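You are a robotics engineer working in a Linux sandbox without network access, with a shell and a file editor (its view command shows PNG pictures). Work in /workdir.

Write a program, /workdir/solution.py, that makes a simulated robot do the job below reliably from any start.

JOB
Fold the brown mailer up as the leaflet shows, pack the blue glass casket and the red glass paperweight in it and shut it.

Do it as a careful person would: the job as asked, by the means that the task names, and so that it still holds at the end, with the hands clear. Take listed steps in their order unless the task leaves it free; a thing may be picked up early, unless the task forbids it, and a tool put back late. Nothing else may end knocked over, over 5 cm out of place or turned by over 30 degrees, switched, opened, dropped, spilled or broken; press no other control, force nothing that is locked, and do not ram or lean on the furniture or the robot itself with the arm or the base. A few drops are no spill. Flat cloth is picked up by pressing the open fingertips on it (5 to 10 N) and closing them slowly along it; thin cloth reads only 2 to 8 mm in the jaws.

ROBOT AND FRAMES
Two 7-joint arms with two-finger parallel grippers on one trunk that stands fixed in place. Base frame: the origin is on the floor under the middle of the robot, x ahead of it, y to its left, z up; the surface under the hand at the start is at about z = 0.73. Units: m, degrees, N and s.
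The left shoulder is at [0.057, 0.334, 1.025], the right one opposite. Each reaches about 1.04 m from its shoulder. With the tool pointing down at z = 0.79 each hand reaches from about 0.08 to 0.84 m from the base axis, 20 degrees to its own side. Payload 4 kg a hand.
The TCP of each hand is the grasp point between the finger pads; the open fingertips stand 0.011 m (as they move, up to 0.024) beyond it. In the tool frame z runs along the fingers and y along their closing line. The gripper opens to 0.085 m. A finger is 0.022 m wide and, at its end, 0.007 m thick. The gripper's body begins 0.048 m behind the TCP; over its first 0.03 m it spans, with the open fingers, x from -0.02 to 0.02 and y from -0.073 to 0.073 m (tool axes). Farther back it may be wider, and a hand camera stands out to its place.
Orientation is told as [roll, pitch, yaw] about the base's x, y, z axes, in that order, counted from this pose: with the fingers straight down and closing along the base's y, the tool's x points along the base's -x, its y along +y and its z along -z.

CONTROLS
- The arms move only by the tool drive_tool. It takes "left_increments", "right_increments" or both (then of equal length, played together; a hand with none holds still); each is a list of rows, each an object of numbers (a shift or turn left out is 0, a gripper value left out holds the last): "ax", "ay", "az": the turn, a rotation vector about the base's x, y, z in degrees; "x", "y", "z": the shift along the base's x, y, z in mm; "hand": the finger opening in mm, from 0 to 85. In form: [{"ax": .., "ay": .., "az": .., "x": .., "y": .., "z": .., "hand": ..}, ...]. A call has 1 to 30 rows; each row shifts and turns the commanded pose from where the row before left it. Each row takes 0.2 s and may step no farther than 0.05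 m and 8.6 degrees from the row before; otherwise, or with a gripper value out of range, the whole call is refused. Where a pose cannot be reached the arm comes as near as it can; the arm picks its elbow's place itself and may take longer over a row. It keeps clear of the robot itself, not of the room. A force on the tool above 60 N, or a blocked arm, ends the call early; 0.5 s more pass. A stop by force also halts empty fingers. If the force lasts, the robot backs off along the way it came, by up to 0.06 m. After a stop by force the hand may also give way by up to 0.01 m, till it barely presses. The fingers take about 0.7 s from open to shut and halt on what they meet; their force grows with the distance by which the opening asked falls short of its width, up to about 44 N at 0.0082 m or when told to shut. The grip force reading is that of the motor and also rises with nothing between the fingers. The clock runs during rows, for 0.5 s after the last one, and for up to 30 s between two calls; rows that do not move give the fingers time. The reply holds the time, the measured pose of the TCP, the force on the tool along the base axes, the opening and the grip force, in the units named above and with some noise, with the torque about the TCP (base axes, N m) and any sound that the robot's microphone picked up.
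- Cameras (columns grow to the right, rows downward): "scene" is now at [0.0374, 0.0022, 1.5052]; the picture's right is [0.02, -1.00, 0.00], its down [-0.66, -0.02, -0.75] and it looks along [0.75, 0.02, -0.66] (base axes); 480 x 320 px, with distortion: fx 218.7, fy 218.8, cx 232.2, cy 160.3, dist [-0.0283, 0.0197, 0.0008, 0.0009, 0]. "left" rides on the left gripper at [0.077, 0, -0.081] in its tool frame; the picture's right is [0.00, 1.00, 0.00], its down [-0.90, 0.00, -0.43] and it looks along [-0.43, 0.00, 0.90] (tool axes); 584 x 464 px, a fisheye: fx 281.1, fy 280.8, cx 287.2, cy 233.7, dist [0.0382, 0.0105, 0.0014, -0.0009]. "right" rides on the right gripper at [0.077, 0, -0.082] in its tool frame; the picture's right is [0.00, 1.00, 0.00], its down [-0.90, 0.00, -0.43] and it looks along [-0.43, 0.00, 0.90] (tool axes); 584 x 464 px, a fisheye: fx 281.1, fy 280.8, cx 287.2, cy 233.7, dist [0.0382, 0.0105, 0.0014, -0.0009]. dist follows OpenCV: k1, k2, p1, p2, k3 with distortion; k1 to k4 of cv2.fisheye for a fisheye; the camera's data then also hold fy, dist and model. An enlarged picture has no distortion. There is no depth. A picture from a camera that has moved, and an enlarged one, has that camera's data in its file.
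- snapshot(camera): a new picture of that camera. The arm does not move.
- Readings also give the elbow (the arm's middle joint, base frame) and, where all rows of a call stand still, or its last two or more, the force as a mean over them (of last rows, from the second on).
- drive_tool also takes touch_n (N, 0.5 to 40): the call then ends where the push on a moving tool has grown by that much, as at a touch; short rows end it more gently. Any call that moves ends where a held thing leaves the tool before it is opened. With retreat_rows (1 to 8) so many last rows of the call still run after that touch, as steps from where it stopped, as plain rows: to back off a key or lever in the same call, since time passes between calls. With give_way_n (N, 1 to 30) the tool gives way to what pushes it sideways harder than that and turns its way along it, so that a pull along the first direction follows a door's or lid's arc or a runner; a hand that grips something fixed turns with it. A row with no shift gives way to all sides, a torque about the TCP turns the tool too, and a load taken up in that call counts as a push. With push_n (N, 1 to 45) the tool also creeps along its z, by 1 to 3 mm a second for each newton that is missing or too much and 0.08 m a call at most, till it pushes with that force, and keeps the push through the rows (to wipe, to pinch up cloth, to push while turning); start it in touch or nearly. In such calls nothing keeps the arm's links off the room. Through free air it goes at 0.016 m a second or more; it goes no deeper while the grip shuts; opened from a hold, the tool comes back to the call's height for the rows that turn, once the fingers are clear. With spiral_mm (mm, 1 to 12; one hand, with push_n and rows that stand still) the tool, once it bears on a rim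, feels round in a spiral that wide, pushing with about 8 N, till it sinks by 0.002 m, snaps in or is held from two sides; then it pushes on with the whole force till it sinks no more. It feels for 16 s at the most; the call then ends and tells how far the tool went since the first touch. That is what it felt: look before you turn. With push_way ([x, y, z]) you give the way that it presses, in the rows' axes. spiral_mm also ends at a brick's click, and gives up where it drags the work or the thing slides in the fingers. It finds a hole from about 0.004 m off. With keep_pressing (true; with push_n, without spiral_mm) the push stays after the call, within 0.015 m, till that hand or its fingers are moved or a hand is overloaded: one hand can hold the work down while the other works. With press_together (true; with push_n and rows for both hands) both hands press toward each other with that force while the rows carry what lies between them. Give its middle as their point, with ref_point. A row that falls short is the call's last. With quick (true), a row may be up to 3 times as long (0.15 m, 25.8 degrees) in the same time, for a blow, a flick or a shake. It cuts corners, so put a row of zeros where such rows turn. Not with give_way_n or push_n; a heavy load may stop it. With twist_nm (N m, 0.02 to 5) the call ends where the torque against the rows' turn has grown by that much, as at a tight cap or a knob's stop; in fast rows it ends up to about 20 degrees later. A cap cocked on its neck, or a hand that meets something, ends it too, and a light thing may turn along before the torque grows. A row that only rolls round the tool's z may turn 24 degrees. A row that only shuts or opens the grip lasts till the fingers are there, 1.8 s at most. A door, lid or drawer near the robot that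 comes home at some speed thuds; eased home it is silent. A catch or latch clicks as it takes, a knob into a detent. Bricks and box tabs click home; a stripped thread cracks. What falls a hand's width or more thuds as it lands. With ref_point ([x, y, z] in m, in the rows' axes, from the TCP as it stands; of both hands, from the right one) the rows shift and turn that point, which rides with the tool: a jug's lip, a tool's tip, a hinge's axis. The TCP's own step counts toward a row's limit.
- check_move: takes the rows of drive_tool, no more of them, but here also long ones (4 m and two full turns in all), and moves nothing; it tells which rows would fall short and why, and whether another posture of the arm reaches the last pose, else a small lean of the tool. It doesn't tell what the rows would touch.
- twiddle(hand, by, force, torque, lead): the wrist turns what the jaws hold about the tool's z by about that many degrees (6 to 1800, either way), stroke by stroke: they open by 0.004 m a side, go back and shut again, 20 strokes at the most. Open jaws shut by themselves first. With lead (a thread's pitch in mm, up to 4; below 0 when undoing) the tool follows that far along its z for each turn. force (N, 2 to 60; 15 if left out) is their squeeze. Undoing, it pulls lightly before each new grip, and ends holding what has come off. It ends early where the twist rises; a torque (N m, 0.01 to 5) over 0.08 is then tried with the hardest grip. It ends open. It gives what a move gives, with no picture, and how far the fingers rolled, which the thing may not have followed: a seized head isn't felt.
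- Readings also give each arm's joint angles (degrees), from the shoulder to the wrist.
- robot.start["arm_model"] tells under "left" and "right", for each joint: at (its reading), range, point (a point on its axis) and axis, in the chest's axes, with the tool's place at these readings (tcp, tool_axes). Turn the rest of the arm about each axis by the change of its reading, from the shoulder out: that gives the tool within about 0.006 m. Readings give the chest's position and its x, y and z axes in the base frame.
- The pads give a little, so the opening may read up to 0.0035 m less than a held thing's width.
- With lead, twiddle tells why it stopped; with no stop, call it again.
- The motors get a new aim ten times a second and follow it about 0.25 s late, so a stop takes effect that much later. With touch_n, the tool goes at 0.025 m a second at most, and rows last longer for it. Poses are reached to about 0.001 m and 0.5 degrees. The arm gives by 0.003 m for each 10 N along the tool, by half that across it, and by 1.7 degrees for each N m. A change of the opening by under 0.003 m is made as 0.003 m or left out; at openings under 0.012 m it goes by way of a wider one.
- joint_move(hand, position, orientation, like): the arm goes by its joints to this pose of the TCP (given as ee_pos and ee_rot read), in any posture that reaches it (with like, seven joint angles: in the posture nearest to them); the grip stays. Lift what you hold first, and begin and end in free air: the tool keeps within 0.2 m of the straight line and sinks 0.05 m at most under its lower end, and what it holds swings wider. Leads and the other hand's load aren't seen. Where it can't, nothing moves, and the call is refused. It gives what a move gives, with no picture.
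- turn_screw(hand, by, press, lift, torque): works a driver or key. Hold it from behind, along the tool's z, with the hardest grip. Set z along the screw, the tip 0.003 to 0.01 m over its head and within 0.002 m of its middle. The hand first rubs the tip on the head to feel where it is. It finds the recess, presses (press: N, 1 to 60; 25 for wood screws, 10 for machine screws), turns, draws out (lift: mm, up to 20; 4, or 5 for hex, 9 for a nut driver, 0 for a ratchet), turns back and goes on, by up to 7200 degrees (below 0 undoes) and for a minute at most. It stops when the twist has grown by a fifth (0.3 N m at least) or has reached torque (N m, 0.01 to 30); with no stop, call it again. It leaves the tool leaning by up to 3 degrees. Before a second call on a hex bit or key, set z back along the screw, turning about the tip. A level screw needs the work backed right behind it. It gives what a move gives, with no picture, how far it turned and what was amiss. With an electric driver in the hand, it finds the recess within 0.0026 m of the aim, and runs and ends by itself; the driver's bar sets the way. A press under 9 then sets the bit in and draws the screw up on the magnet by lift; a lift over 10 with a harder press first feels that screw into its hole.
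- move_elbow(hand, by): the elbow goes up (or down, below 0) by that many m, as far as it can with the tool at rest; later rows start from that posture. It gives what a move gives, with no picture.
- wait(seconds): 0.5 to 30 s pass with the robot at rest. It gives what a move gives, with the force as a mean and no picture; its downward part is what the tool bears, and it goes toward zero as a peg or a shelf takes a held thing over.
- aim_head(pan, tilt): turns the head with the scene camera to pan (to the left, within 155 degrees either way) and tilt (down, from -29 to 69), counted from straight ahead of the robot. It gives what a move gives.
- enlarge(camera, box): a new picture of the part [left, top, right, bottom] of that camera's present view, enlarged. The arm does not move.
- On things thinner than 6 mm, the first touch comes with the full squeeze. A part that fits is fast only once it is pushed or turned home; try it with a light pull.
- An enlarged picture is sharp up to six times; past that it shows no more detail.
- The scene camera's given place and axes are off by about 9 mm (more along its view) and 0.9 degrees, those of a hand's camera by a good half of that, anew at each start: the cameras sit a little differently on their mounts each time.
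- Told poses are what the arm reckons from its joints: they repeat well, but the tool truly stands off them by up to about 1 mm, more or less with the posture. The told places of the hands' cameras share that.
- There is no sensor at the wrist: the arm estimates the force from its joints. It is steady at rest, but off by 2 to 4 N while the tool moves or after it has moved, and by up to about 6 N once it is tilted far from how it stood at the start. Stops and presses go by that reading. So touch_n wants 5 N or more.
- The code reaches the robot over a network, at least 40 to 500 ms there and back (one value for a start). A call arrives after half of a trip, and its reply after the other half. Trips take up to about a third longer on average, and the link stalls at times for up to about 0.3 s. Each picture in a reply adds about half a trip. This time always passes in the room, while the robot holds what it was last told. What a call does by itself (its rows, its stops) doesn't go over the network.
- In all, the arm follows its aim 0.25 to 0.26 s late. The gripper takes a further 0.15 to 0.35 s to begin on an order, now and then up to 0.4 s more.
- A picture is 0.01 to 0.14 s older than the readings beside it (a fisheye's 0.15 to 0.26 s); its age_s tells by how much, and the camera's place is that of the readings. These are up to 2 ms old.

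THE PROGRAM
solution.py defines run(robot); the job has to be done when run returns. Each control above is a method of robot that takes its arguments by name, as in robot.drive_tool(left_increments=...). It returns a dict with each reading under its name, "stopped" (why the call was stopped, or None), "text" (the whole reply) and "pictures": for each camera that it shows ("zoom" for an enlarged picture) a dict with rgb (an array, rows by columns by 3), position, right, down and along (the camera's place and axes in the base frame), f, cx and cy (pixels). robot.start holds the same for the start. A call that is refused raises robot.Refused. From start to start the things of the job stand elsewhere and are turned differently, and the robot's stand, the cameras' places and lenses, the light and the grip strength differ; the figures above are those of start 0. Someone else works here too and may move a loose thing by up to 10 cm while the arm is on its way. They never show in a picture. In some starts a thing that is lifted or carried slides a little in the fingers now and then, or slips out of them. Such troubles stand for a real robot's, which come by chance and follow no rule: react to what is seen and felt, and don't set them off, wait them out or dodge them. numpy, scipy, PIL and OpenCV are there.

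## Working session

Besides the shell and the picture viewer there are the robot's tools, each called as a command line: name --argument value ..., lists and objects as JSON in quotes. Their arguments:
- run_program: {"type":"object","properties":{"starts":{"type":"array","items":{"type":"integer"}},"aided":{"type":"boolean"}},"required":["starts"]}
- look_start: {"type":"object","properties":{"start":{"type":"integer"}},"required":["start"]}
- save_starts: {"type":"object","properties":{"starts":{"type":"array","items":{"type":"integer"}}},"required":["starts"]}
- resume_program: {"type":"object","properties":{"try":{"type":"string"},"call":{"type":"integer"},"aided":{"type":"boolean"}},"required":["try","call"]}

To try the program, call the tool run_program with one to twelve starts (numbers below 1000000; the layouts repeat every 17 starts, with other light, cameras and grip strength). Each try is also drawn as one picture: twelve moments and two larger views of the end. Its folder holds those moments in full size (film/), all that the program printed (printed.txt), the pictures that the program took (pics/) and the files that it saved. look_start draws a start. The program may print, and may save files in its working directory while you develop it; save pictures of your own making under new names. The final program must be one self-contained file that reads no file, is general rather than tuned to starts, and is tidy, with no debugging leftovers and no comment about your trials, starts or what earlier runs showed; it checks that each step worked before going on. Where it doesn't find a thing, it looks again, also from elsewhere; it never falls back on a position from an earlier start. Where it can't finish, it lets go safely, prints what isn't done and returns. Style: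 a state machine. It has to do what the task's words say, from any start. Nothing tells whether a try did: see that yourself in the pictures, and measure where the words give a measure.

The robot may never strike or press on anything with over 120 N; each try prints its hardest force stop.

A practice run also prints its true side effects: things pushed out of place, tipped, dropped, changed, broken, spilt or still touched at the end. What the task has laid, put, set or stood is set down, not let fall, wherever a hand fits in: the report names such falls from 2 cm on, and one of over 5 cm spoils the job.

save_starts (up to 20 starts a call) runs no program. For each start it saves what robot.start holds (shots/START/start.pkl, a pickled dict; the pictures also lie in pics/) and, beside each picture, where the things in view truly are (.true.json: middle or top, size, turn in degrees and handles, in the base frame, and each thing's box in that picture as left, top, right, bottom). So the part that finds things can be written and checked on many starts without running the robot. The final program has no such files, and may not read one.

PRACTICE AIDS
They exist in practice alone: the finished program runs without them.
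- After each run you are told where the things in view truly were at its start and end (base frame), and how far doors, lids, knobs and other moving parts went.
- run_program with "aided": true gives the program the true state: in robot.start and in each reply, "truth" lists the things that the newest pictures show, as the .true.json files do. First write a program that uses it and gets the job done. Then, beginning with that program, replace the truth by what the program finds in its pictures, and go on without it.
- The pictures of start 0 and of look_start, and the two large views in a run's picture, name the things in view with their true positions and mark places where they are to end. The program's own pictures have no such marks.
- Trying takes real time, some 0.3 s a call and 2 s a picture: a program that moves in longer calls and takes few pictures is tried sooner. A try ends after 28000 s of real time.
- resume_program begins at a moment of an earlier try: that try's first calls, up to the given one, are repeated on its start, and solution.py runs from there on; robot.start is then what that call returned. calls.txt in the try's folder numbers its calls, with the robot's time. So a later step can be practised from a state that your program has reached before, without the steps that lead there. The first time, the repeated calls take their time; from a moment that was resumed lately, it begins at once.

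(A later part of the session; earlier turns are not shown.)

```bash
cd /workdir && cat src/d_eyes.py src/z_dev.py
```

```text
# ---------------------------------------------------------------- looking

# berth: where along the box the thing is to lie; tilt: how far it is tipped as it is set down there
Thing = namedtuple("Thing", "name width length height berth tilt")
CASKET = Thing("blue glass casket", 54, 86, 24, -38, 15)
PAPERWEIGHT = Thing("red glass paperweight", 53, 60, 21, 35, 13)
BOARD_HEIGHT = 10.0


def coloured(view, thing):
    """Where a picture shows the thing's glass."""
    if thing is CASKET:
        return view.lit & (view.blue - view.red > .35) & (view.blue > .05)
    return view.lit & (view.red > .85) & (view.blue > 0)


def work_top(plan):
    """The cells of a map that belong to the green table, with all that lies on it."""
    bare = cv2.morphologyEx((plan.of(plan.view.table) > .5).astype(np.uint8), cv2.MORPH_OPEN, np.ones((5, 5)))
    count, labels, stats, _ = cv2.connectedComponentsWithStats(bare)
    if count < 2:
        return bare > 0
    large = 1 + np.flatnonzero(stats[1:, cv2.CC_STAT_AREA] > .25 * stats[1:, cv2.CC_STAT_AREA].max())
    hull = cv2.convexHull(cv2.findNonZero(np.isin(labels, large).astype(np.uint8)))
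    return cv2.fillConvexPoly(np.zeros_like(bare), hull, 1) > 0


def spot_thing(view, thing):
    """Roughly where the thing's colour lies on the green table, or None."""
    plan = TableMap(view, 4, BOARD_HEIGHT + thing.height)
    mask = ((plan.of(coloured(view, thing)) > .3) & work_top(TableMap(view, 4))).astype(np.uint8)
    count, labels, stats, _ = cv2.connectedComponentsWithStats(cv2.dilate(mask, np.ones((7, 7))))
    if count < 2:
        return None
    cells = (labels == 1 + stats[1:, cv2.CC_STAT_AREA].argmax()) & (mask > 0)
    return np.array([plan.x[cells].mean(), plan.y[cells].mean()]) if cells.sum() > 12 else None


def fit_thing(view, thing, near):
    """Find the thing's white rim and its glass in the level plane through a point, around that point.

    Gives the match's score, the middle of the thing's top and the heading across its width.
    """
    plan, size = TableMap(view, 1, near[2] - TABLE_Z, near[:2] - 120, (241, 241)), 56
    white = plan.of(view.light.min(2))
    glass = cv2.morphologyEx(plan.of(coloured(view, thing)), cv2.MORPH_CLOSE,
                             cv2.getStructuringElement(cv2.MORPH_ELLIPSE, (35, 35)))
    x, y = np.mgrid[-size:size + 1, -size:size + 1]
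    results = []
    for yaw in range(0, 180, 2):
        c, s = cos_sin(yaw)
        across, along = abs(x * c + y * s), abs(y * c - x * s)
        depth = np.minimum(thing.width / 2 - across, thing.length / 2 - along)
        inset = depth if thing is CASKET else np.minimum(depth, thing.width / 2 - across / 2 - along * .866)
        rim, inside, outside, core, ring = (np.float32(band / band.sum()) for band in (
            np.clip(1.9 - abs(depth - 2.6), 0, 1), abs(depth - 7) < 1.5, abs(depth + 1.5) < 1.5,
            inset > 5.5, abs(inset) < 3))
        contrast = cv2.matchTemplate(white, rim - (inside + outside) / 2, cv2.TM_CCORR)
        shape = cv2.matchTemplate(glass, core - ring, cv2.TM_CCORR)
        _, score, _, (column, row) = cv2.minMaxLoc(contrast * np.maximum(shape, 0) ** 2)
        results.append((score, plan.x[row + size, column + size], plan.y[row + size, column + size], yaw))
    score, x, y, yaw = max(results)
    return score, np.array([x, y, near[2]]), yaw


def meeting(eyes, points):
    """Where two sight lines come nearest to each other, and how far apart they pass there."""
    ways = np.subtract(points, eyes)
    lengths = np.linalg.lstsq(np.c_[ways[0], -ways[1]], eyes[1] - eyes[0], rcond=None)[0]
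    ends = eyes + ways * lengths[:, None]
    return ends.mean(0), np.linalg.norm(ends[0] - ends[1])


class Eyes:
    """The three cameras, and what they have shown of the mailer's place and folds."""

    def __init__(self, rig):
        self.rig = rig
        self.mounts = {camera: np.zeros(6) for camera in ("scene", *HAND.values())}
        self.casts, self.angles = {}, {}
        self.wide, self.calibrated_at = None, np.zeros(3)

    def snapshot(self, camera):
        return View(camera, self.rig.call("snapshot", camera=camera)["pictures"][camera], self.mounts, self.casts)

    def overview(self):
        self.wide = self.snapshot("scene")
        return self.wide

    def close_up(self, points=None):
        """An enlarged scene picture of some points, or of the mailer."""
        pixels = self.wide.project(rim_at(self.rig.frame, self.angles) if points is None else points)
        rows, columns = self.wide.card.shape
        half = np.array([1.5, 1]) * min(rows / 2 - 1, (np.ptp(pixels, axis=0) / [3, 2]).max() + 14)
        middle = np.clip((pixels.min(0) + pixels.max(0)) / 2, half, [columns, rows] - half)
        reply = self.rig.call("enlarge", camera="scene", box=[int(x) for x in np.r_[middle - half, middle + half]])
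        return View("scene", reply["pictures"]["zoom"], self.mounts, self.casts)

    def hand_view(self, side):
        self.rig.wait(.5)
        return self.snapshot(HAND[side])

    def view_from_above(self, side, point, spin=0, distance=250, least=8):
        """Bring a hand's camera over a point in the base frame, turned by spin from facing away from the robot."""
        fingers = reaching(side, point, distance + TIP_TO_WRIST, least)
        axes = tool_axes(fingers, about_z(spin) @ unit((point - SHOULDER[side]) * [1, 1, 0]))
        tcp = point - fingers * distance - axes[:, 0] * 60
        self.rig.fly(side, self.rig.pose_of(tcp, axes, self.rig.asked[side]))
        return self.hand_view(side)

    def find_mailer(self):
        """Look round with the head for the flat blank."""
        self.angles = {}
        for pan, tilt in ((8, 52), (30, 52), (-15, 52), (8, 40)):
            self.rig.call("aim_head", pan=pan, tilt=tilt)
            self.casts = {}
            frame = find_blank(self.overview())
            if frame is not None:
                self.rig.frame = frame
                return
        raise Setback("the flat mailer is not in view")

    def calibrate(self):
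        """Use the flat blank's outline, seen from several sides, to correct the cameras' mounts."""
        rig, views, self.calibrated_at = self.rig, [], np.zeros(3)
        middle = rig.frame.to_world([0, 50, 0])
        for side in HAND:
            for x, y, spin, distance in ((-20, -120, -75, 240), (50, 0, 0, 170), (-20, 120, 75, 240))[::side]:
                views.append(self.view_from_above(side, middle + [x, y, 0], spin, distance))
            rig.home(side)
        views.append(self.overview())
        rig.frame = fit_mailer(views, find_blank(views[0]) or rig.frame, {}, calibrate=True).frame
        views.append(self.close_up())
        rig.frame = fit_mailer(views, rig.frame, {}, calibrate=True).frame
        matches = [view.edges(rig.frame, {}, 2) for view in views]
        if any(len(points) < 40 or wrong > .2 * len(points) for points, _, _, wrong in matches):
            self.mounts.update({camera: np.zeros(6) for camera in self.mounts})
            raise Setback("the pictures of the mailer do not agree")
        self.calibrated_at = rig.frame.place

    def search(self, views):
        """Find the mailer again by its silhouette when it is no longer where it was."""
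        def score(place):
            return sum(view.overlap(Frame(*place), self.angles) for view in views)

        grid = np.mgrid[-120:121:40, -120:121:40, 0:1].reshape(3, -1).T
        place = max(self.rig.frame.place + grid, key=score)
        for step in (24, 12, 6, 3):
            for _ in range(8):
                nearby = [place] + [place + way * [step, step, step / 3] for way in np.r_[np.eye(3), -np.eye(3)]]
                place = max(nearby, key=score)
                if place is nearby[0]:
                    break
        return Frame(*place)

    def settle(self, views, free=()):
        """Update the mailer's place, and the named folds, from pictures."""
        fit = fit_mailer(views, self.rig.frame, self.angles, free)
        if fit.points < 40 or fit.share < .8:
            views = views + [self.overview()]
            again = fit_mailer(views, self.search(views), self.angles, free)
            fit = max(fit, again, key=lambda fit: fit.share * min(fit.points, 40))
        require(fit.points >= 20 and fit.share > .5, "the mailer is not where it is looked for")
        self.rig.frame, self.angles = fit.frame, fit.angles

    def views(self, *sides):
        return [self.hand_view(side) for side in sides] + [self.close_up()]

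    def track(self, *sides):
        self.settle(self.views(*sides))

    def measure(self, views, spans):
        """Find folds anew, each within a span of angles, and give all folds."""
        def best(name, low, high):
            def score(angle):
                overlap = sum(view.overlap(self.rig.frame, {**self.angles, name: angle}) for view in views)
                return overlap - 2 * abs(angle - expected.get(name, 0))

            return max(range(low, high + 1, 4), key=score)

        expected = dict(self.angles)
        for _ in range(3):
            before = self.rig.frame.place
            for name in list(spans) * min(2, len(spans)):
                self.angles[name] = best(name, *spans[name])
            self.settle(views, tuple(spans))
            if np.linalg.norm(self.rig.frame.place - before) < 10:
                break
        return self.angles

    def find_thing(self, thing):
        """Roughly where the thing's top is, from the head or, failing that, from the right hand."""
        spot = spot_thing(self.overview(), thing)
        if spot is None:
            self.rig.rise(RIGHT)
            self.rig.home(RIGHT)
            spot = spot_thing(self.overview(), thing)
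        for point in ((560, -160, TABLE_Z), self.rig.frame.to_world([60, -60, 0]), (680, -300, TABLE_Z)):
            if spot is None:
                spot = spot_thing(self.view_from_above(RIGHT, np.array(point), distance=300), thing)
        require(spot is not None, f"the {thing.name} is not in view")
        return np.r_[spot, TABLE_Z + BOARD_HEIGHT + thing.height]

    def locate_thing(self, thing):
        """The middle of the thing's top and its heading, where the sight lines of two close views meet."""
        top = self.find_thing(thing)
        self.rig.rise(RIGHT, 150)
        views = []
        for spin in (-25, 25):
            views.append(self.view_from_above(RIGHT, top + about_z(spin) @ [0, spin, 0], spin, 120))
            score, top, _ = fit_thing(views[-1], thing, top)
            require(score > .08, f"the {thing.name} is not where it was seen")
        for _ in range(2):
            fits = [fit_thing(view, thing, top) for view in views]
            top, gap = meeting([view.eye() for view in views], [fit[1] for fit in fits])
        require(gap < 4 and abs(top[2] - TABLE_Z - thing.height - 8) < 16, f"the {thing.name} has moved")
        return top, fits[-1][2]


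class Layout:
    """The free part of the table around the flat blank, from the scene camera."""

    def __init__(self, view, frame):
        self.plan = plan = TableMap(view, 5)
        blank = cv2.dilate(np.uint8(plan.of(view.silhouette(frame, {})) > 0), np.ones((5, 5))) > 0
        bare = cv2.morphologyEx(np.uint8(plan.of(view.table) > .5), cv2.MORPH_OPEN, np.ones((5, 5))) > 0
        columns = bare.any(0) & (abs(plan.y[0] - frame.place[1]) < 400)
        self.edge = np.percentile(plan.x[bare.argmax(0)[columns], 0], 35)
        taken = np.uint8(~bare & ~blank & (plan.x > self.edge + 25))
        taken = cv2.morphologyEx(taken, cv2.MORPH_OPEN, np.ones((7, 7)))
        self.room = cv2.distanceTransform(1 - taken, cv2.DIST_L2, 5) * plan.cell
        self.goal = self.best_place()

    def crowding(self, place, outline, margin):
        """By how much the outline, laid at a place, comes nearer than margin to other things."""
        cells = (Frame(*place).to_world(outline)[:, :2] - self.plan.corner) / self.plan.cell
        rows, columns = np.clip(cells.round().astype(int), 0, np.array(self.room.shape) - 1).T
        return np.maximum(0, margin - self.room[rows, columns]).max()

    def unfitness(self, place):
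        """Zero where the blank can be folded: square to the robot, within reach and with room for the hands."""
        x, y, yaw = place
        sides = np.array([(u * side, v, 0) for u in (245, 260) for v in range(-80, 81, 20) for side in HAND])
        return (self.crowding(place, np.r_[RIM, sides], 12) * 3 + 3 * max(0, self.edge + 45 - x)
                + max(0, 460 - x, x - 500) + max(0, 160 - y, y - 220) + 5 * max(0, abs(wrap(yaw + 88)) - 3))

    def best_place(self):
        def cost(place):
            nearby = [place + shift for shift in ((10, 10, 0), (-10, -10, 0), (10, -10, 0), (-10, 10, 0))]
            return sum(map(self.unfitness, nearby)) + .1 * np.linalg.norm(place[:2] - [480, 200])

        return min(np.mgrid[400:601:10, 150:351:10, -88:-87].reshape(3, -1).T, key=cost)

    def suits(self, place, slack):
        near = np.linalg.norm(np.r_[place[:2] - self.goal[:2], 2 * wrap(place[2] - self.goal[2])]) < slack / 2
        return near or self.unfitness(place) < self.unfitness(self.goal) + slack

    def packing_place(self):
        """A place for the folded box, toward the middle of the robot as far as there is room."""
        place = np.array([max(475, self.edge + 85), 130, -90])
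        while self.crowding(place, PANELS["base"].rim, 110) > 0 and place[1] < self.goal[1]:
            place[1] += 10
        return place

    def way(self, start):
        """Places from start to the goal, turning about the blank's middle and swerving round other things."""
        middle, goal = np.array([0, 60, 0]), self.goal
        a, b = (Frame(*place).to_world(middle)[:2] for place in (start, goal))
        turn = wrap(goal[2] - start[2])

        def path(swerve):
            places = []
            for t in np.linspace(0, 1, 21):
                yaw = start[2] + turn * t
                centre = a + (b - a) * t + swerve * min(1, 5 * t, 5 - 5 * t)
                places.append(np.r_[centre - (about_z(yaw) @ middle)[:2], yaw])
            return places

        def cost(swerve):
            return .1 * np.linalg.norm(swerve) + sum(
                self.crowding(place, RIM[::2], 25) + max(0, self.edge + 110 - Frame(*place).to_world(middle)[0])
                for place in path(swerve))

        return path(min(np.mgrid[-60:61:20, -60:121:20].reshape(2, -1).T, key=cost))



# ================= development hooks
import pickle, sys, os
np.set_printoptions(precision=1, suppress=True, linewidth=200)
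LOG = open('log.txt', 'w')
def say(*a): print(*a, file=LOG, flush=True)
_print = print
def print(*a, **k): _print(*a, **k) if k else _print('PRINT', *a, file=LOG, flush=True) or (str(a[0]).startswith(('Not done', 'The mailer is', 'crash')) and _print(str(a[0])[:60]))
TRUTH, FRESH, NPIC = {}, {}, [0]
_N = {'front wall': 'front', 'back wall': 'back', 'lid': 'lid', 'tuck flap': 'tuck'}
for _s, _x in (('left', 'L'), ('right', 'R')):
    for _a, _b in (('back ear', 'back ear'), ('front ear', 'front ear'), ('lid wing', 'wing'), ('outer wall', 'outer'), ('wall top', 'top'), ('inner wall', 'inner')): _N[_s + ' ' + _a] = _b + _x
def _short(n): return ''.join(w[0] for w in n[:-1].split()) + n[-1] if n[-1] in 'LR' else n[:2]
def _tang(T): return {_N[n]: t['now'] for n, t in T.items() if n in _N and 'now' in t}
def _fmt(a): return ' '.join('%s=%.0f' % (_short(n), v) for n, v in sorted(a.items()) if abs(v) > .5)
def _tplace():
    m = TRUTH.get('brown mailer'); return None if m is None else np.r_[np.array(m['centre'][:2]) * 1000, m['yaw']]
def _caller():
    f = sys._getframe(2); out = []
    while f:
        if isinstance(f.f_locals.get('self'), Job) and f.f_code.co_name not in ('approach', '<listcomp>', 'inspect', 'view_from_left_hand', 'step_aside', 'side_bends'): out.append('%s:%d' % (f.f_code.co_name, f.f_lineno))
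        f = f.f_back
    return out[0] if out else ''
_call = Rig.call; _last = [{}]
def call(self, control, **a):
    r = _call(self, control, **a); FRESH.clear()
    for t in r.get('truth') or []: n = t['name'].replace('brown mailer ', ''); TRUTH[n] = FRESH[n] = t
    if control in ('drive_tool', 'joint_move', 'move_elbow') or control == 'wait' and a['seconds'] > .6:
        o = '  %-18s %4.0f' % (_caller(), r['time_s']) + {'move_elbow': ' ELBOW', 'joint_move': ' JM'}.get(control, '')
        for s in HAND:
            if HAND[s] + '_increments' in a or a.get('hand') == HAND[s]:
                o += ' %s%s F%s w%.0f e%.0f q%d/%d/%d/%d' % (HAND[s][0], self.pose_of(*self.tcp(s), self.width(s)).tip.round().astype(int), self.force(s).round().astype(int), self.width(s), np.linalg.norm(self.tcp(s)[0] - self.aim[s][0]), *self.read(s, 'joint angles')[[2, 4, 5, 6]])
        A = _tang(FRESH); ch = {n: v for n, v in A.items() if abs(v - _last[0].get(n, 0)) > 1.5}; _last[0].update(ch)
        o += ' ' + ' '.join('%s=%.0f' % (_short(n), v) for n, v in sorted(ch.items()))
        if r['stopped']: o += ' STOP ' + str(r['stopped'])[:90]
        o += ''.join(' ' + l.replace('hand out of reach, approached as far as the arm can', 'SHORT')[:150] for l in r['text'].split('\n') if 'heard' in l or 'out of reach' in l and control != 'move_elbow' or 'stops so far' in l)
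        say(re.sub(r'(?<=\S) +', ' ', o).replace('[ ', '['))
    return r
Rig.call = call
_vinit = View.__init__
def vinit(self, camera, picture, *a): _vinit(self, camera, picture, *a); self.raw = picture; self.truth = dict(FRESH)
View.__init__ = vinit
def _dump(eyes, views, tag, **k):
    NPIC[0] += 1
    pickle.dump(dict(views=[(v.camera, {**v.raw, 'rgb': cv2.imencode('.png', v.raw['rgb'])[1]}) for v in views], mounts=eyes.mounts, casts=eyes.casts, place=eyes.rig.frame.place, angles=dict(eyes.angles), tang=_tang(TRUTH), tplace=_tplace(), truth=dict(TRUTH), tag=tag, wide={k: v for k, v in eyes.wide.raw.items() if k != 'rgb'}, **k), open('v%03d.pkl' % NPIC[0], 'wb'))
_settle = Eyes.settle; _fit = fit_mailer; _q = [0]
def fit_mailer(*a, **k): r = _fit(*a, **k); _q[0] = r[2:]; return r
def settle(self, views, free=()):
    _dump(self, views, _caller(), free=free); before = self.rig.frame.place
    try: _settle(self, views, free)
    finally:
        tp = _tplace(); A = _tang(TRUTH)
        say('SEE %d %s at %s moved %s err %s n=%d q=%.2f' % (NPIC[0], _caller(), self.rig.frame.place, self.rig.frame.place - before, None if tp is None else self.rig.frame.place - tp, *_q[0]), ' '.join('%s=%.0f/%.0f' % (_short(n), v, A.get(n, -99)) for n, v in sorted(self.angles.items()) if n in free or n in A and abs(v - A[n]) > 6))
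Eyes.settle = settle
_cal = Eyes.calibrate
def calibrate(self):
    _cal(self); tp = _tplace(); say('CAL', self.rig.frame.place, None if tp is None else self.rig.frame.place - tp, _q[0], *self.mounts.values(), *[(c * 100).round() for c in map(np.array, self.casts.values())])
Eyes.calibrate = calibrate
_ft = fit_thing; _seen = []
def fit_thing(view, thing, near):
    r = _ft(view, thing, near); t = TRUTH.get(thing.name)
    if not any(view is v for v in _seen): _seen[:] = _seen[-2:] + [view]; _dump(JOB[0].eyes, [view], 'thing', thing=tuple(thing), near=near)
    say('THING', NPIC[0], thing.name[:4], '%.2f' % r[0], r[1], *([] if t is None else ['err', r[1] - np.r_[t['centre'][:2], t.get('foot_top_z', [0, 0])[1]] * 1000, round((r[2] - t['yaw'] - (90 if thing is PAPERWEIGHT else 0) + 90) % 180 - 90), 'tilt', t.get('tilt')])); return r
JOB, CALLS, MODEL = [], [0], [None]
class _Stop(Exception): pass
_attempt = attempt
def attempt(job, name, action):
    JOB[:] = [job]; r = job.rig
    if action is STATES[name].step:
        L = job.layout
        pickle.dump(dict(state=name, mounts=job.eyes.mounts, casts=job.eyes.casts, angles=job.eyes.angles, place=r.frame.place, asked=r.asked, holder=job.holder, braced=r.braced, clicks=r.clicks, layout=L and dict(edge=L.edge, goal=L.goal, room=L.room.astype(np.float16)), wide=job.eyes.wide and job.eyes.wide.raw, model=MODEL[0], calls=CALLS[0], aim=r.aim), open('state_%03d.pkl' % CALLS[0], 'wb'))
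        say('STATE', name, 'call', CALLS[0], 'try', job.repeats + 1, *(['goal', L.goal, 'edge', L.edge] if 'blank' in name else []))
        if name == STOP_AT: raise _Stop
    def logged(job, *a):
        try: action(job, *a)
        except Setback as e:
            say('FAIL', name, action.__name__, repr(e)[:200])
            if HALT: raise _Stop
            raise
    return _attempt(job, name, logged)
_call2 = Rig.call
def call2(self, control, **a):
    CALLS[0] += 1; return _call2(self, control, **a)
Rig.call = call2
_run = run
def run(robot):
    global STOP_AT
    if RESUME and robot.start['time_s'] > 1:
        STOP_AT = ''
        S = pickle.load(open(RESUME, 'rb')); CALLS[0] = S['calls']; MODEL[0] = S['model']; robot.start.update({k: v for k, v in S['model'].items() if k not in robot.start})
        _init = Job.__init__
        def init(self, robot):
            _init(self, robot); self.eyes.mounts.update(S['mounts']); self.eyes.angles = S['angles']; self.rig.frame = Frame(*S['place']); self.rig.asked = S['asked']; self.holder = S['holder']
            self.rig.braced = S.get('braced', {}); self.rig.clicks = S.get('clicks', 0); self.rig.aim = S.get('aim', self.rig.aim)
            if 'left_ee_pos' not in robot.start: self.rig.wait(.5)
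            self.eyes.casts.update(S.get('casts', dict(left=(-.2, -.23), right=(-.16, -.27)))); self.eyes.wide = View('scene', S['wide'], self.eyes.mounts, self.eyes.casts)
            L = self.layout = Layout.__new__(Layout); L.edge = S['layout']['edge']; L.room = S['layout']['room'].astype(np.float32); L.plan = TableMap(self.eyes.wide, 5); L.goal = L.best_place()
        Job.__init__ = init
        for n in list(STATES):
            if n == (FIRST or S['state']): break
            del STATES[n]
    else: MODEL[0] = {k: robot.start[k] for k in ('arm_model', 'chest axes', 'chest position')}
    try: _run(robot)
    except _Stop: print('stopped')
    except Exception:
        import traceback; say(traceback.format_exc()); print('crash')
```

```bash
cd /workdir && sed -n 1,330p src/f_job.py
```

```text
# ---------------------------------------------------------------- the job

class Job:
    """The steps of the job, each with the check that follows it."""

    def __init__(self, robot):
        self.rig = Rig(robot)
        self.eyes = Eyes(self.rig)
        self.layout = None
        self.holder = None
        self.taken_from = None
        self.repeats = 0

    # -- moves that several steps share

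    def hold(self, side, at, axes, brace, opening=0, height=130, via=(0, 0)):
        """Pin a panel to the table with one hand, leaning a little against the push that is to come."""
        rig = self.rig
        spot = Pose(np.r_[at, corner_drop(axes)], axes, opening)
        if self.holder is None:
            self.approach(side, spot.moved(*via, height))
            rig.move(side, [spot.moved(*via, height), spot.moved(*np.multiply(via, .3), 70), spot.moved(0, 0, 30),
                            spot.moved(0, 0, 6)], 45)
            self.holder = side
            rig.press(side, 26, 8)
        rig.press(side, 26, 6, (rig.force(side)[:2] - brace) / 1.3)
        require(rig.pose(side).tip[2] < spot.tip[2] + 9, "the holding hand did not come down on the panel")

    def unhold(self):
        rig, side, self.holder = self.rig, self.holder, None
        rig.stop_pressing(side)
        rig.move(side, [rig.pose(side).backed(100)], 45)
        self.step_aside(side)

    def step_aside(self, side):
        axes = mirrored(side, leaning(0, 10, [1, 0, 0]))
        self.rig.fly(side, Pose(np.array([side * 240, -50, 160.0]), axes, self.rig.asked[side]))

    def approach(self, side, pose, *loose):
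        """Go to a pose near the mailer and look once more from there, also at the named folds."""
        rig = self.rig
        for _ in range(3):
            rig.fly(side, pose)
            before = rig.frame.place
            self.eyes.settle(self.eyes.views(side), loose)
            rig.sync(side)
            if np.linalg.norm((rig.frame.place - before) * [1, 1, 2]) < 20:
                return
            require(self.holder is None, "the mailer is not under the holding hand")
        raise Setback("the mailer keeps moving")

    def view_from_left_hand(self):
        """A picture straight down into the mailer; the hand then leaves the head's view free."""
        rig = self.rig
        above = Pose(np.array([-20, -70, 215.0]), leaning(-90, 10, [0, 1, 0]), rig.asked[LEFT])
        rig.rise(LEFT, 215)
        rig.fly(LEFT, above)
        view = self.eyes.hand_view(LEFT)
        rig.fly(LEFT, above.moved(-280, 0, 0))
        return view

    def inspect(self, spans):
        return self.eyes.measure([self.view_from_left_hand(), self.eyes.close_up()], spans)

    def pry(self, side, flap, bite=9):
        """Get under a flap's edge in two rounds and lift it to 45 degrees."""
        rig, length, bite = self.rig, flap.length, bite + 2 * self.repeats
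        self.approach(side, flap.nose(length + 10, 130, 10))
        rig.move(side, [flap.nose(length + 10, 20, 10), flap.nose(length + 10, -1, 10)], 40)
        rig.move(side, [flap.nose(length - 1, -1, 10)]
                 + [flap.at(angle, bite, 0, 10) for angle in (0, 2, 5, 9, 14, 20, 27, 35)], 8)
        rig.move(side, [flap.nose(length + 8, length * .55, 10), flap.nose(length + 8, 0)], 15)
        rig.move(side, [flap.nose(length - 2, 0)] + [flap.at(angle, 6, 10) for angle in (9, 14, 20, 27, 35, 45)], 8)

    def grab_wall(self, side):
        pose = wall_pinch(side, 36)
        self.approach(side, pose.backed(110))
        self.rig.move(side, [pose.backed(40), pose] + [pose.opened(0)] * 5, 25)
        require(4 < self.rig.width(side) < 14, "the side wall is not between the fingers")

    def release_wall(self, side):
        pose = wall_pinch(side, 36)
        self.rig.move(side, [pose] * 4 + [pose.backed(60), pose.backed(90).moved(side * 50, 0, 0)], 35)
        self.step_aside(side)

    def withdraw(self):
        """Set down what is carried, let go of the card and take both hands away, the holding one last."""
        rig = self.rig

        def let_go(side):
            if side == self.holder:
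                self.holder = None
                rig.stop_pressing(side)
            elif side == RIGHT and self.taken_from is not None:
                self.put_back()
            elif rig.width(side) > rig.asked[side] + 2:
                rig.move(side, [rig.pose(side).opened(min(85, rig.width(side) + 22))] * 4)

        def back_off(side):
            if rig.pose(side).tip[2] < 190:
                rig.move(side, [rig.pose(side).backed(80)], 25)

        def go_home(side):
            rig.rise(side)
            rig.home(side)

        for side in sorted(HAND, key=lambda side: side == self.holder):
            for action in (let_go, back_off, go_home):
                try:
                    rig.sync(side)
                    action(side)
                except Setback as setback:
                    print(f"while withdrawing: {setback}")

    # -- finding the blank and laying it square

    def survey(self):
        for side in HAND:
            self.rig.home(side)
        self.layout = None
        self.eyes.find_mailer()
        self.eyes.calibrate()
        self.layout = Layout(self.eyes.wide, self.rig.frame)

    def check_survey(self):
        require(self.layout is not None, "the flat mailer has not been measured")

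    def lay_square(self):
        """Push the blank toward a good place with a fingertip in each of two opposite notches of its outline."""
        rig, start = self.rig, self.rig.frame.place
        if self.layout.suits(start, 15):
            return
        way = self.layout.way(start)

        def stroke(corner):
            """How many places of the way the hands can serve from these notches, and how nearly abreast."""
            slants = [abs(wrap(np.degrees(np.arctan2(*(about_z(yaw) @ [148 * corner[0], 69 * corner[1], 0])[:2]))))
                      for _, _, yaw in way]
            count = int(np.argmax(np.r_[slants, 180] > 68))
            return count, -max(slants[:count], default=0)

        corner = np.array(max(((u, v) for u in (-1, 1) for v in (-1, 1)), key=stroke))
        count = stroke(corner)[0]
        middle = way[count // 2]

        def cage(side, place, height, gap=7):
            outward = np.degrees(np.arctan2(*(middle[:2] - SHOULDER[side][:2])[::-1]))
            tip, axes = corner_cage(place, -side * corner, side, 90 * round((outward - middle[2]) / 90), gap)
            return Pose(rig.frame.from_world(tip + UP * height), rig.frame.axes.T @ axes)

        rig.fly_both({side: cage(side, start, 130) for side in HAND})
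        self.eyes.track(LEFT, RIGHT)
        shift = rig.frame.place - start
        if np.linalg.norm(shift * [1, 1, 3]) < 25:
            way = [place + shift * (1 - i / len(way)) for i, place in enumerate(way[:count])]
            rig.sync(*HAND)
            rig.move_both({side: [cage(side, way[0], z) for z in (40, 12)] for side in HAND}, 40)
            rig.sync(*HAND)
            rig.move_both({side: [cage(side, way[0], 0)] * 3 for side in HAND}, 6)
            rig.move_both({side: [cage(side, place, 0, 1) for place in way + way[-1:]] for side in HAND}, 10)
            rig.move_both({side: [cage(side, way[-1], z) for z in (2, 10, 30, 200)] for side in HAND}, 45)
            rig.frame = Frame(*way[-1])
        for side in HAND:
            rig.home(side)

    def check_square(self):
        self.eyes.track()
        require(self.layout.suits(self.rig.frame.place, 15 + 4 * self.repeats), "the blank does not yet lie square")

    def measure_blank(self):
        """Correct the cameras once more if the blank now lies far from where that was done."""
        if np.linalg.norm((self.rig.frame.place - self.eyes.calibrated_at) * [1, 1, 3]) > 50:
            self.eyes.calibrate()

    def check_measured(self):
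        self.eyes.track()
        require(self.layout.suits(self.rig.frame.place, 50), "the blank has been moved", "lay the blank square")
        require(self.eyes.calibrated_at.any(), "the cameras are not corrected")

    # -- front and back walls

    def lift_wing(self):
        """Stand the lid's left wing up a little, as a handle for raising the back wall."""
        rig, flap = self.rig, Flap((-77, 190), (-1, 0), 58, 1)
        self.hold(RIGHT, (25, 188), leaning(-40, 28, [.6, .8, 0]), (4, 0))
        self.pry(LEFT, flap)
        rig.move(LEFT, [flap.at(55, 5, 10), flap.at(62, 4, 11)], 8)
        rig.wait(4)
        rig.move(LEFT, [flap.at(50, 2, 10), flap.at(35, -4, 5), flap.nose(70, 70), flap.nose(150, 130)], 20)
        self.eyes.angles["wingL"] = 34
        self.unhold()

    def check_wing_up(self):
        wing = self.inspect({"wingL": (0, 60)})["wingL"]
        require(self.layout.suits(self.rig.frame.place, 50), "the blank has been moved", "lay the blank square")
        require(wing > 23, "the lid's wing stayed down")

    def raise_back(self):
        rig, angles = self.rig, self.eyes.angles
        back, wing = angles.get("back", 0), angles["wingL"]

        def swing(angle):
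            return wing_pinch(angle, np.interp(angle, [25, 95], [wing, wing - 10]), 33, 0)

        self.hold(RIGHT, (5, -15), leaning(-45, 27, [-.5, -1, 0]), (0, -2), height=90)
        self.approach(LEFT, wing_pinch(back, 35, 110, 34).moved(0, 0, 30))
        rig.move(LEFT, [wing_pinch(back, wing, out, opening) for out, opening in ((75, 34), (50, 34), (35, 22))], 15)
        rig.move(LEFT, [swing(back)] * 5)
        require(rig.width(LEFT) > 1, "the lid's wing is not between the fingers")
        rig.move(LEFT, [swing(angle) for angle in np.linspace(back, 96, 20)], 15)
        rig.wait(3)
        rig.move(LEFT, [swing(angle) for angle in (85, 75, 65, 54)] + [swing(54).opened(34)] * 4
                 + [swing(52).opened(34).backed(57)])
        self.eyes.angles.update(back=45, wingL=wing - 4)
        self.step_aside(LEFT)
        self.unhold()

    def check_back_up(self):
        angles = self.inspect({"back": (0, 80), "wingL": (0, 60)})
        require(angles["back"] > 38, "the back wall stayed down", None if angles["wingL"] > 20 else "lift a wing")

    def raise_front(self):
        rig, flap = self.rig, Flap((-42, -56.5), (0, -1), 68, -1)
        self.hold(RIGHT, (18, 16), leaning(-15, 25, [0, 1, 0]), (0, 6), height=110, via=(70, -30))
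        self.pry(LEFT, flap, 13)
        rig.move(LEFT, [flap.at(55, 5, 10), flap.at(65, 5, 11), flap.at(77, 5, 13), flap.at(90, 0, 16)], 8)
        rig.wait(2)
        rig.move(LEFT, [flap.at(75, 0, 16), flap.at(55, 0, 14), flap.nose(55, 100),
                        flap.nose(55, 130).moved(-170, 0, 0)], 25)
        self.eyes.angles["front"], self.holder = 46, None
        rig.stop_pressing(RIGHT)
        rig.move(RIGHT, [rig.pose(RIGHT)._replace(tip=np.array(tip)) for tip in ((60, 0, 110), (250, -20, 150))], 40)

    def check_front_up(self):
        require(self.inspect({"front": (0, 80)})["front"] > 38, "the front wall stayed down")

    def hold_right_flap(self, brace):
        self.hold(RIGHT, (165, 0), leaning(0, 25, [1, 0, 0]), brace, opening=66, height=110)

    def set_back(self):
        """Bend the back wall far over, so that it springs back to upright."""
        rig, start = self.rig, behind_back_wall(36)
        self.hold_right_flap((0, -2))
        self.approach(LEFT, start.moved(-120, -10, 50))
        rig.move(LEFT, [start.moved(-110, 0, 25), start.moved(-60, 0, 0), start, behind_back_wall(50)], 25)
        rig.move(LEFT, [behind_back_wall(angle) for angle in np.linspace(55, 160 + 4 * self.repeats, 22)], 15)
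        rig.wait(6)
        rig.move(LEFT, [behind_back_wall(angle) for angle in (135, 120, 105, 90, 75)])
        rig.move(LEFT, [behind_back_wall(75).moved(-110, 5, 30)], 40)
        self.eyes.angles.update({"back": 87, "back earL": -13, "back earR": -13})

    def check_back_set(self):
        angles = self.eyes.measure(self.eyes.views(LEFT), {"back": (40, 110), "wingL": (0, 50)})
        require(angles["back"] > 81, "the back wall does not stand")

    def flatten_wing(self):
        rig = self.rig
        self.hold_right_flap((0, -2))
        self.approach(LEFT, wing_pinch(87, 32, 100, 44), "back", "wingL")
        back, wing = self.eyes.angles["back"], self.eyes.angles["wingL"]
        rig.move(LEFT, [wing_pinch(back, wing, out, 44) for out in (60, 35)] + [wing_pinch(back, wing, 35, 0)] * 5, 15)
        rig.move(LEFT, [wing_pinch(back, angle, 35, 0) for angle in np.linspace(wing, -10 - 4 * self.repeats, 5)], 8)
        rig.wait(4)
        flat = wing_pinch(back, 0, 35, 34)
        rig.move(LEFT, [flat.opened(0)] + [flat] * 4 + [flat.backed(55)])
        self.eyes.angles["wingL"] = 2
        self.step_aside(LEFT)

    def check_wing_flat(self):
        require(self.inspect({"wingL": (-20, 50)})["wingL"] < 14, "the lid's wing is still bent")

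    def set_front(self):
        rig, flap = self.rig, Flap((30, -56.5), (0, -1), 68, -1)

        def over(angle):
            return flap.at(angle, 0, 16, np.interp(angle, [90, 140], [0, -16]))

        self.hold_right_flap((0, 2))
        self.approach(LEFT, flap.nose(70, 130).moved(-100, 0, 0))
        rig.move(LEFT, [flap.nose(70, 110), flap.nose(66, 30)], 40)
        rig.move(LEFT, [over(angle) for angle in (66, 78, 90, 96, 108, 120, 135, 147, 158 + 4 * self.repeats)], 10)
        rig.wait(6)
        rig.move(LEFT, [over(angle) for angle in (135, 120, 105, 90, 75)] + [flap.nose(35, 90)], 12)
        self.eyes.angles.update({"front": 87, "front earL": -13, "front earR": -13})
        self.unhold()

    def check_front_set(self):
        require(self.inspect({"front": (40, 110)})["front"] > 81, "the front wall does not stand")

    # -- ears and side walls

    def hold_inside(self, side, brace):
        self.hold(side, (0, -4), mirrored(side, leaning(-2, 25, [*cos_sin(-15), 0])), brace, via=(side * 10, -8))

    def fold_ears(self, side):
        rig = self.rig
        self.hold_inside(-side, (-side * 2, 0))
        for end in (BACK, FRONT):
            start = behind_ear(side, end, -22).moved(0, end * 8, 0)
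            self.approach(side, start.moved(side * 55, 0, 70))
            rig.move(side, [start.moved(side * 45, 0, 15), start, behind_ear(side, end, -15)], 30)
            rig.move(side, [behind_ear(side, end, angle) for angle in range(0, 151, 15)], 10)
            rig.wait(4)
            clear = behind_ear(side, end, 90).moved(side * 18, 0, 0)
            rig.move(side, [behind_ear(side, end, angle) for angle in (135, 120, 105, 90)]
                     + [clear, clear.moved(side * 75, 0, 20)], 25)
            self.eyes.angles.update({ear(side, end): 85, WALL[end]: 80})
        self.step_aside(side)
        self.unhold()

    def check_ears(self, side):
        ears = [ear(side, end) for end in WALL]
        angles = self.inspect({**dict.fromkeys(ears, (-19, 85)), "front": (64, 96), "back": (64, 96)})
        require(min(angles[name] for name in ears) > 55, "an ear still stands out")

    def square_walls(self):
        """Push the front and back walls upright again, as folding the ears drags them outward."""
        rig = self.rig
        self.hold_inside(LEFT, (0, 0))
        for end in (FRONT, BACK):
            start = behind_wall(end, 66)
            self.approach(RIGHT, start.moved(90, 0, 30))
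            rig.move(RIGHT, [start.moved(50, 0, 0), start], 30)
            rig.move(RIGHT, [behind_wall(end, angle) for angle in (80, 88, 94, 94 + 3 * self.repeats)], 5)
            rig.wait(2)
            rig.move(RIGHT, [behind_wall(end, 80), start, start.moved(50, 0, 0), start.moved(90, 0, 30)])
            self.eyes.angles[WALL[end]] = 87
        self.step_aside(RIGHT)
        self.unhold()
```

```bash
cd /workdir && sed -n 330,660p src/f_job.py
```

```text
        self.unhold()

    def check_walls(self):
        angles = self.inspect({"front": (64, 96), "back": (64, 96)})
        require(min(angles["front"], angles["back"]) > 82, "a wall leans outward")

    def side_bends(self, side):
        """Measure how far a side's outer wall is up and how far its inner wall is bent from that."""
        outer, top, inner = side_folds(side, 0, 0, 0)
        angles = self.eyes.measure(self.eyes.views(side), {outer: (0, 92), top: (-20, 120)})
        return angles[outer], angles[top] + angles.get(inner, 0)

    def lift_side(self, side):
        """Raise a side flap until its outer wall stands, starting the creases of the wall's top."""
        rig = self.rig
        self.hold_inside(-side, (-side * 4, 0))
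        self.pry(side, Flap((side * 160, 0), (side, 0), 69, 1))
        stages = [(5, 48, 12, 0), (15, 50, 14, 0), (27, 50, 16, 0), (40, 48, 18, 3), (52, 50, 18, 8),
                  (65, 52, 18, 12), (78, 55, 18, 16), (91, 58, 18, 20), (91, 68, 18, 20)]
        rig.move(side, [under_side(side, *stage) for stage in stages], 10)
        rig.wait(3)
        back = [under_side(side, *stage) for stage in stages[:4:-1] + [(45, 35, 18, 12)]]
        rig.move(side, back + [back[-1].moved(side * 40, 0, 30)])
        self.eyes.angles.update(side_folds(side, 49, 11, 23))

    def check_side_up(self, side):
        require(self.side_bends(side)[0] > 38, "the side wall stayed down")

    def crease_top(self, side):
        """Break the crease between the outer wall and its top, which the inner wall cannot lever over."""
        rig = self.rig
        self.hold_inside(-side, (-side * 4, 0))
        self.approach(side, on_ridge(side, 52, 10, 60, -30))
        rig.move(side, [on_ridge(side, *stage) for stage in ((52, 10, 60, -6), (70, 10, 58, 0), (90, 12, 55, 0))], 8)
        stiffness = 1 if side == RIGHT else 1.3
        stages = (90, 30, 45, 7), (89.5, 50, 30, 11), (88.5, 75, 10, 14), (88, 95, -7, 18)
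        rig.move(side, [on_ridge(side, outer, top, lean, (depth + 2 * self.repeats) / stiffness)
                        for outer, top, lean, depth in stages for _ in range(3)], 4, turn=4)
        rig.wait(4)
        pose = on_ridge(side, 88, 90, -4, 0)
        rig.move(side, [pose, pose.moved(side * 8, 0, 25), pose.moved(side * 35, 0, 75)], 15)
        self.eyes.angles.update(side_folds(side, 52, 53, 24))
        rig.clicks = 0

    def check_crease(self, side):
        require(self.side_bends(side)[1] > 58, "the side wall's top is not creased")

    def roll_in(self, side):
        """Take the side between the open fingers and close them, which rolls the inner wall down inside."""
        rig = self.rig
        self.hold_inside(-side, (-side * 4, 0))
        start = astride_side(side, 50, 38, 15, 45, 30, 64).moved(side * 8, 0, 0)
        self.approach(side, start.moved(side * 25, 0, 20))
        path = [astride_side(side, *folds, 45, 30, 64).moved(side * 4, 0, 0)
                for folds in ((60, 48, 22), (70, 52, 25), (80, 56, 28))]
        rig.move(side, [start] + path + [astride_side(side, 90, 60, 30, 45, 30, 64)], 10)
        stages = [(70, 35, 43, 25), (78, 42, 42, 20), (85, 50, 42, 15), (90, 58, 42, 10), (90, 68, 42, 6),
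                  (85, 80, 38, 3), (80, 92, 33, 1), (80, 99, 30, 0)]
        for group in (stages[:3], stages[3:5], stages[5:]):
            rig.move(side, [astride_side(side, 90, *stage) for stage in group for _ in range(3)], 6)
        shut = astride_side(side, 90, 90, 90, 28, 0).opened(0)
        for lift in (0, 4, 8):
            rig.move(side, [shut.moved(0, 0, lift)] * 5, 6)
            if rig.width(side) < 11.5:
                break
        for depth in (20, 27):
            if rig.clicks < 2:
                rig.move(side, [shut.moved(0, 0, -depth)] * 3, 4)
        shut = shut.moved(0, 0, -12)
        rig.move(side, [shut] + [shut.opened(14)] * 4)
        rig.move(side, [shut.opened(26)] * 4 + [shut.opened(26).backed(70)])
        self.eyes.angles.update(side_folds(side, 90, 92, 88))
        self.seat_tabs(side)
        rig.move(side, [rig.pose(side).moved(side * 90, 10, 90)], 40)
        rig.home(side)
        self.unhold()

    def seat_tabs(self, side):
        """Press on the rolled wall's top until its tabs click into the base."""
        rig = self.rig
        ridge = Pose(np.array([side * 83, 4, 72.0]), about_u(22) @ about_v(-side * 5) @ tool_axes(DOWN, [0, 1, 0]))
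        rig.move(side, [ridge.moved(0, 0, 30)] * 4)
        for force in (24, 32):
            rig.move(side, [ridge.moved(0, 0, 12)], 15)
            rig.sync(side)
            rig.move(side, [ridge.moved(0, 0, -.6 * force)] * 2, 3, touch_n=force)
            rig.move(side, [ridge.moved(0, 0, 30)], 10)
            rig.sync(side)
            if rig.clicks >= 2:
                break

    def check_side_home(self, side):
        outer = "outer" + SUFFIX[side]
        if self.inspect({outer: (42, 90)})[outer] < 82:
            self.eyes.angles.update(side_folds(side, self.eyes.angles[outer], 58, 60))
            raise Setback("the side wall sprang open")
        require(self.rig.clicks >= 2, "the inner wall's tabs did not click home")
        self.eyes.angles.update({**side_folds(side, 90, 92, 88), **{ear(side, end): 90 for end in WALL}})

    # -- packing

    def draw_near(self):
        """Slide the box to where both arms reach it well."""
        rig = self.rig
        self.eyes.angles.update(ERECTED)
        self.grab_wall(RIGHT)
        rig.frame = Frame(*self.layout.packing_place())
        rig.move(RIGHT, [wall_pinch(RIGHT, 0)], 12, turn=3)
        self.release_wall(RIGHT)

    def check_near(self):
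        self.inspect({})
        off = (self.rig.frame.place - self.layout.packing_place()) * [1, 1, 3]
        require(np.linalg.norm(off) < 25, "the box did not slide along")

    def pick_up(self, thing):
        """Take the thing across its width. Gives how far the hand leans about the fingers' closing line."""
        rig = self.rig
        top, yaw = self.eyes.locate_thing(thing)
        tip = top - UP * (thing.height - 10)

        def grip(yaw):
            needed = reaching(RIGHT, tip + UP * 60) @ about_z(yaw)[:, 1]
            lean = float(np.clip(np.degrees(np.arcsin(needed)), 8, 25))
            axes = about_z(yaw) @ about_u(lean) @ tool_axes(DOWN, [0, -1, 0])
            tcp = tip - axes[:, 2] * tip_length(thing.width)
            joints = rig.arms[RIGHT].solve(HOME_JOINTS[RIGHT], tcp + UP * 60, axes)
            short = np.linalg.norm(rig.arms[RIGHT].forward(joints)[0] - tcp - UP * 60)
            return abs(wrap(joints[6])) + 20 * short, lean, rig.pose_of(tcp, axes, thing.width)

        _, lean, pose = min(grip(yaw), grip(yaw + 180), key=lambda choice: choice[0])
        rig.fly(RIGHT, pose.opened(85).moved(0, 0, 60))
        score, seen, _ = fit_thing(self.eyes.hand_view(RIGHT), thing, top)
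        require(score > .08 and np.linalg.norm(seen - top) < 6, f"the {thing.name} has moved")
        rig.sync(RIGHT)
        rig.move(RIGHT, [pose.opened(85).moved(0, 0, 30)], 25)
        blocked = rig.move(RIGHT, [pose.opened(85).moved(0, 0, 2)], 10, touch_n=10)
        require(not blocked, f"the fingers do not pass beside the {thing.name}")
        rig.move(RIGHT, [pose.opened(thing.width + 6)] * 3 + [pose.opened(thing.width - 12)] * 4)
        require(abs(rig.width(RIGHT) - thing.width) < 6, f"the {thing.name} is not between the fingers")
        self.taken_from = thing, pose.opened(thing.width - 12)
        return lean

    def still_holding(self):
        return abs(self.rig.width(RIGHT) - self.taken_from[0].width) < 6

    def set_down(self, pose):
        """Lower the carried thing until it stands, and open the fingers just clear of it."""
        rig, thing = self.rig, self.taken_from[0]
        rig.move(RIGHT, [pose.moved(0, 0, 4), pose.moved(0, 0, -1)], 8, carrying=True, touch_n=8)
        self.taken_from = None
        rig.sync(RIGHT)
        free = rig.pose(RIGHT).opened(thing.width + 6)
        rig.move(RIGHT, [free] * 5)
        rig.move(RIGHT, [free.backed(30), free.backed(100)], 25)

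    def put_back(self):
        rig, pose = self.rig, self.taken_from[1]
        if self.still_holding():
            rig.rise(RIGHT, 130)
            rig.fly(RIGHT, pose.moved(0, 0, 100), carrying=True)
            rig.move(RIGHT, [pose.moved(0, 0, 25)], carrying=True)
            self.set_down(pose)
        self.taken_from = None

    def pack(self, thing):
        """Carry the thing low to the box and set it down inside, tilted so that the hand clears the side wall."""
        rig, side = self.rig, np.sign(thing.berth)
        lean = self.pick_up(thing)
        held, tipped = self.taken_from[1], about_v(-side * thing.tilt)
        half = side * thing.width / 2
        goal = Pose(np.array([thing.berth - half, 4, 3.5]) + tipped @ [half, 0, 10],
                    tipped @ about_u(lean) @ tool_axes(DOWN, [0, -1, 0]), held.opening)

        def carry(*tips):
            rig.sync(RIGHT)
            rig.move(RIGHT, [goal._replace(tip=np.array(tip)) for tip in tips], 30, carrying=True)
            require(self.still_holding(), f"the {thing.name} slipped out")

        rig.move(RIGHT, [held.moved(0, 0, 45)], 15, carrying=True)
        rig.fly(RIGHT, goal._replace(tip=np.array([185, -40, 70.0])), carrying=True)
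        self.eyes.track(RIGHT)
        carry((160, -35, 108), (60, -25, 108), goal.backed(95).tip)
        carry(goal.backed(36).tip)
        self.set_down(goal)
        rig.move(RIGHT, [rig.pose(RIGHT)._replace(tip=np.array([230, -70, 150.0]))], 35)

    def check_packed(self, thing):
        view = self.view_from_left_hand()
        self.eyes.settle([view, self.eyes.close_up()])
        frame = self.rig.frame
        berth = np.array([thing.berth, 4, CARD_THICKNESS + thing.height])
        score, top, yaw = fit_thing(view, thing, frame.to_world(berth))
        off, askew = frame.from_world(top) - berth, abs(wrap(2 * (yaw - frame.place[2]))) / 2
        require(score > .05 and abs(off[:2]).max() < 16 and askew < 20, f"the {thing.name} is not in its place")

    # -- the lid

    def fold_tuck(self):
        rig = self.rig
        rig.rise(RIGHT, 150)
        rig.fly(RIGHT, Pose(np.array([280, 0, 260.0]), leaning(0, 30, [0, 1, 0])))
        self.grab_wall(LEFT)
        start = self.eyes.angles.get("tuck", 0)
        self.approach(RIGHT, tuck_pinch(start, 40).backed(110))
        rig.move(RIGHT, [tuck_pinch(start, 40).backed(40), tuck_pinch(start, 40)] + [tuck_pinch(start, 0)] * 5, 25)
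        rig.move(RIGHT, [tuck_pinch(angle, 0) for angle in np.linspace(start, 98, 20)])
        rig.wait(3)
        rig.move(RIGHT, [tuck_pinch(angle, 0) for angle in (88, 78, 68, 60)] + [tuck_pinch(60, 34)] * 4
                 + [tuck_pinch(60, 34).backed(70)])
        self.eyes.angles["tuck"] = 55
        self.release_wall(LEFT)

    def check_tuck(self):
        require(self.eyes.measure(self.eyes.views(RIGHT), {"tuck": (0, 90)})["tuck"] > 40, "the tuck is not folded")

    def fold_wing(self, side):
        rig, start = self.rig, behind_wing(side, -5).moved(0, 10, 0)
        self.grab_wall(-side)
        self.approach(side, start.moved(side * 70, 0, 20))
        rig.move(side, [start], 30)
        rig.move(side, [behind_wing(side, angle) for angle in np.linspace(0, 156 + 4 * self.repeats, 17)], 10)
        rig.wait(4)
        clear = behind_wing(side, 90).moved(side * 18, 0, 0)
        rig.move(side, [behind_wing(side, angle) for angle in (135, 120, 105, 90)]
                 + [clear, clear.moved(side * 75, 0, 20)], 25)
        self.eyes.angles["wing" + SUFFIX[side]] = 90
        self.release_wall(-side)
        self.step_aside(side)

    def check_wing_in(self, side):
        wing = "wing" + SUFFIX[side]
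        require(self.inspect({wing: (0, 104)})[wing] > 80, "the lid's wing still stands out")

    def shut_lid(self):
        """Hold the tuck in with one finger and lead the lid down with the other."""
        rig, lid = self.rig, self.eyes.angles.get("lid", 0)
        fresh = lid < 12
        if fresh:
            self.grab_wall(RIGHT)
        start = astride_lid(lid, self.eyes.angles["tuck"] - 4, 70).moved(0, 8, 0)
        rig.rise(LEFT, 280)
        self.approach(LEFT, start.moved(0, 0, 50))
        rig.move(LEFT, [start, astride_lid(lid, 72, 66), astride_lid(lid, 85, 62),
                        astride_lid(min(lid, 44), 100, 52), astride_lid(min(lid, 42), 108)], 8)
        if fresh:
            rig.move(LEFT, [astride_lid(angle, 108) for angle in (4, 8, 12)], 5)
            self.release_wall(RIGHT)
        rig.move(LEFT, [astride_lid(angle, 112) for angle in range(20, 41, 5) if angle > lid], 5)
        for tuck in (116, 121, 126):
            rig.move(LEFT, [astride_lid(45, tuck)] * 4, 5)
            blocked = rig.move(LEFT, [astride_lid(angle, tuck) for angle in (50, 55, 60, 64, 67)], 5, touch_n=12)
            if not blocked:
                break
        require(not blocked, "the tuck does not pass inside the front wall")
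        rig.move(LEFT, [astride_lid(70, 113), astride_lid(73, 111)], 5)
        rig.move(LEFT, [on_lid(73, 8, 48)] * 3 + [on_lid(73)] * 3, 5)
        rig.move(LEFT, [on_lid(angle) for angle in (76, 80, 85, 90, 93, 96)], 5)
        rig.wait(5)
        rig.move(LEFT, [on_lid(90).moved(0, 0, 60)], 8)
        self.eyes.angles.update(lid=90, tuck=90)

    def check_shut(self):
        if self.inspect({"lid": (2, 94)})["lid"] < 85:
            self.inspect({"tuck": (40, 100), "lid": (2, 94)})
            raise Setback("the lid did not stay shut")


# ---------------------------------------------------------------- the state machine

State = namedtuple("State", "step check subject tries", defaults=[(), 4])
STATES = {
    "find the mailer": State(Job.survey, Job.check_survey),
    "lay the blank square": State(Job.lay_square, Job.check_square, tries=9),
    "measure the blank": State(Job.measure_blank, Job.check_measured),
    "lift a wing": State(Job.lift_wing, Job.check_wing_up),
    "raise the back wall": State(Job.raise_back, Job.check_back_up),
    "raise the front wall": State(Job.raise_front, Job.check_front_up),
    "set the back wall": State(Job.set_back, Job.check_back_set),
    "flatten the wing": State(Job.flatten_wing, Job.check_wing_flat),
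    "set the front wall": State(Job.set_front, Job.check_front_set),
    "fold the left ears": State(Job.fold_ears, Job.check_ears, (LEFT,)),
    "fold the right ears": State(Job.fold_ears, Job.check_ears, (RIGHT,)),
    "square the walls": State(Job.square_walls, Job.check_walls),
    "lift the right side": State(Job.lift_side, Job.check_side_up, (RIGHT,)),
    "crease the right side": State(Job.crease_top, Job.check_crease, (RIGHT,)),
    "roll the right side in": State(Job.roll_in, Job.check_side_home, (RIGHT,)),
    "lift the left side": State(Job.lift_side, Job.check_side_up, (LEFT,)),
    "crease the left side": State(Job.crease_top, Job.check_crease, (LEFT,)),
    "roll the left side in": State(Job.roll_in, Job.check_side_home, (LEFT,)),
    "draw the box near": State(Job.draw_near, Job.check_near),
    "pack the casket": State(Job.pack, Job.check_packed, (CASKET,), 7),
    "pack the paperweight": State(Job.pack, Job.check_packed, (PAPERWEIGHT,), 7),
    "fold the tuck": State(Job.fold_tuck, Job.check_tuck),
    "fold the right wing": State(Job.fold_wing, Job.check_wing_in, (RIGHT,)),
    "fold the left wing": State(Job.fold_wing, Job.check_wing_in, (LEFT,)),
    "shut the lid": State(Job.shut_lid, Job.check_shut),
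}


def attempt(job, name, action):
    """Do a state's step or its check. Gives the setback, if there was one, once the hands are withdrawn."""
    try:
        action(job, *STATES[name].subject)
    except Setback as setback:
        print(f"{name}: {setback}")
        job.withdraw()
        return setback
    return None


def run(robot):
    job, names, entered = Job(robot), list(STATES), Counter()
    following = dict(zip(names, names[1:]))
    name = names[0]
    while name and entered[name] < STATES[name].tries:
        job.repeats = entered[name]
        entered[name] += 1
        attempt(job, name, STATES[name].step)
        setback = attempt(job, name, STATES[name].check)
        name = (setback.back_to or name) if setback else following.get(name)
    job.withdraw()
    print("Not done: " + ", ".join(names[names.index(name):]) if name else "The mailer is folded, packed and shut.")
```

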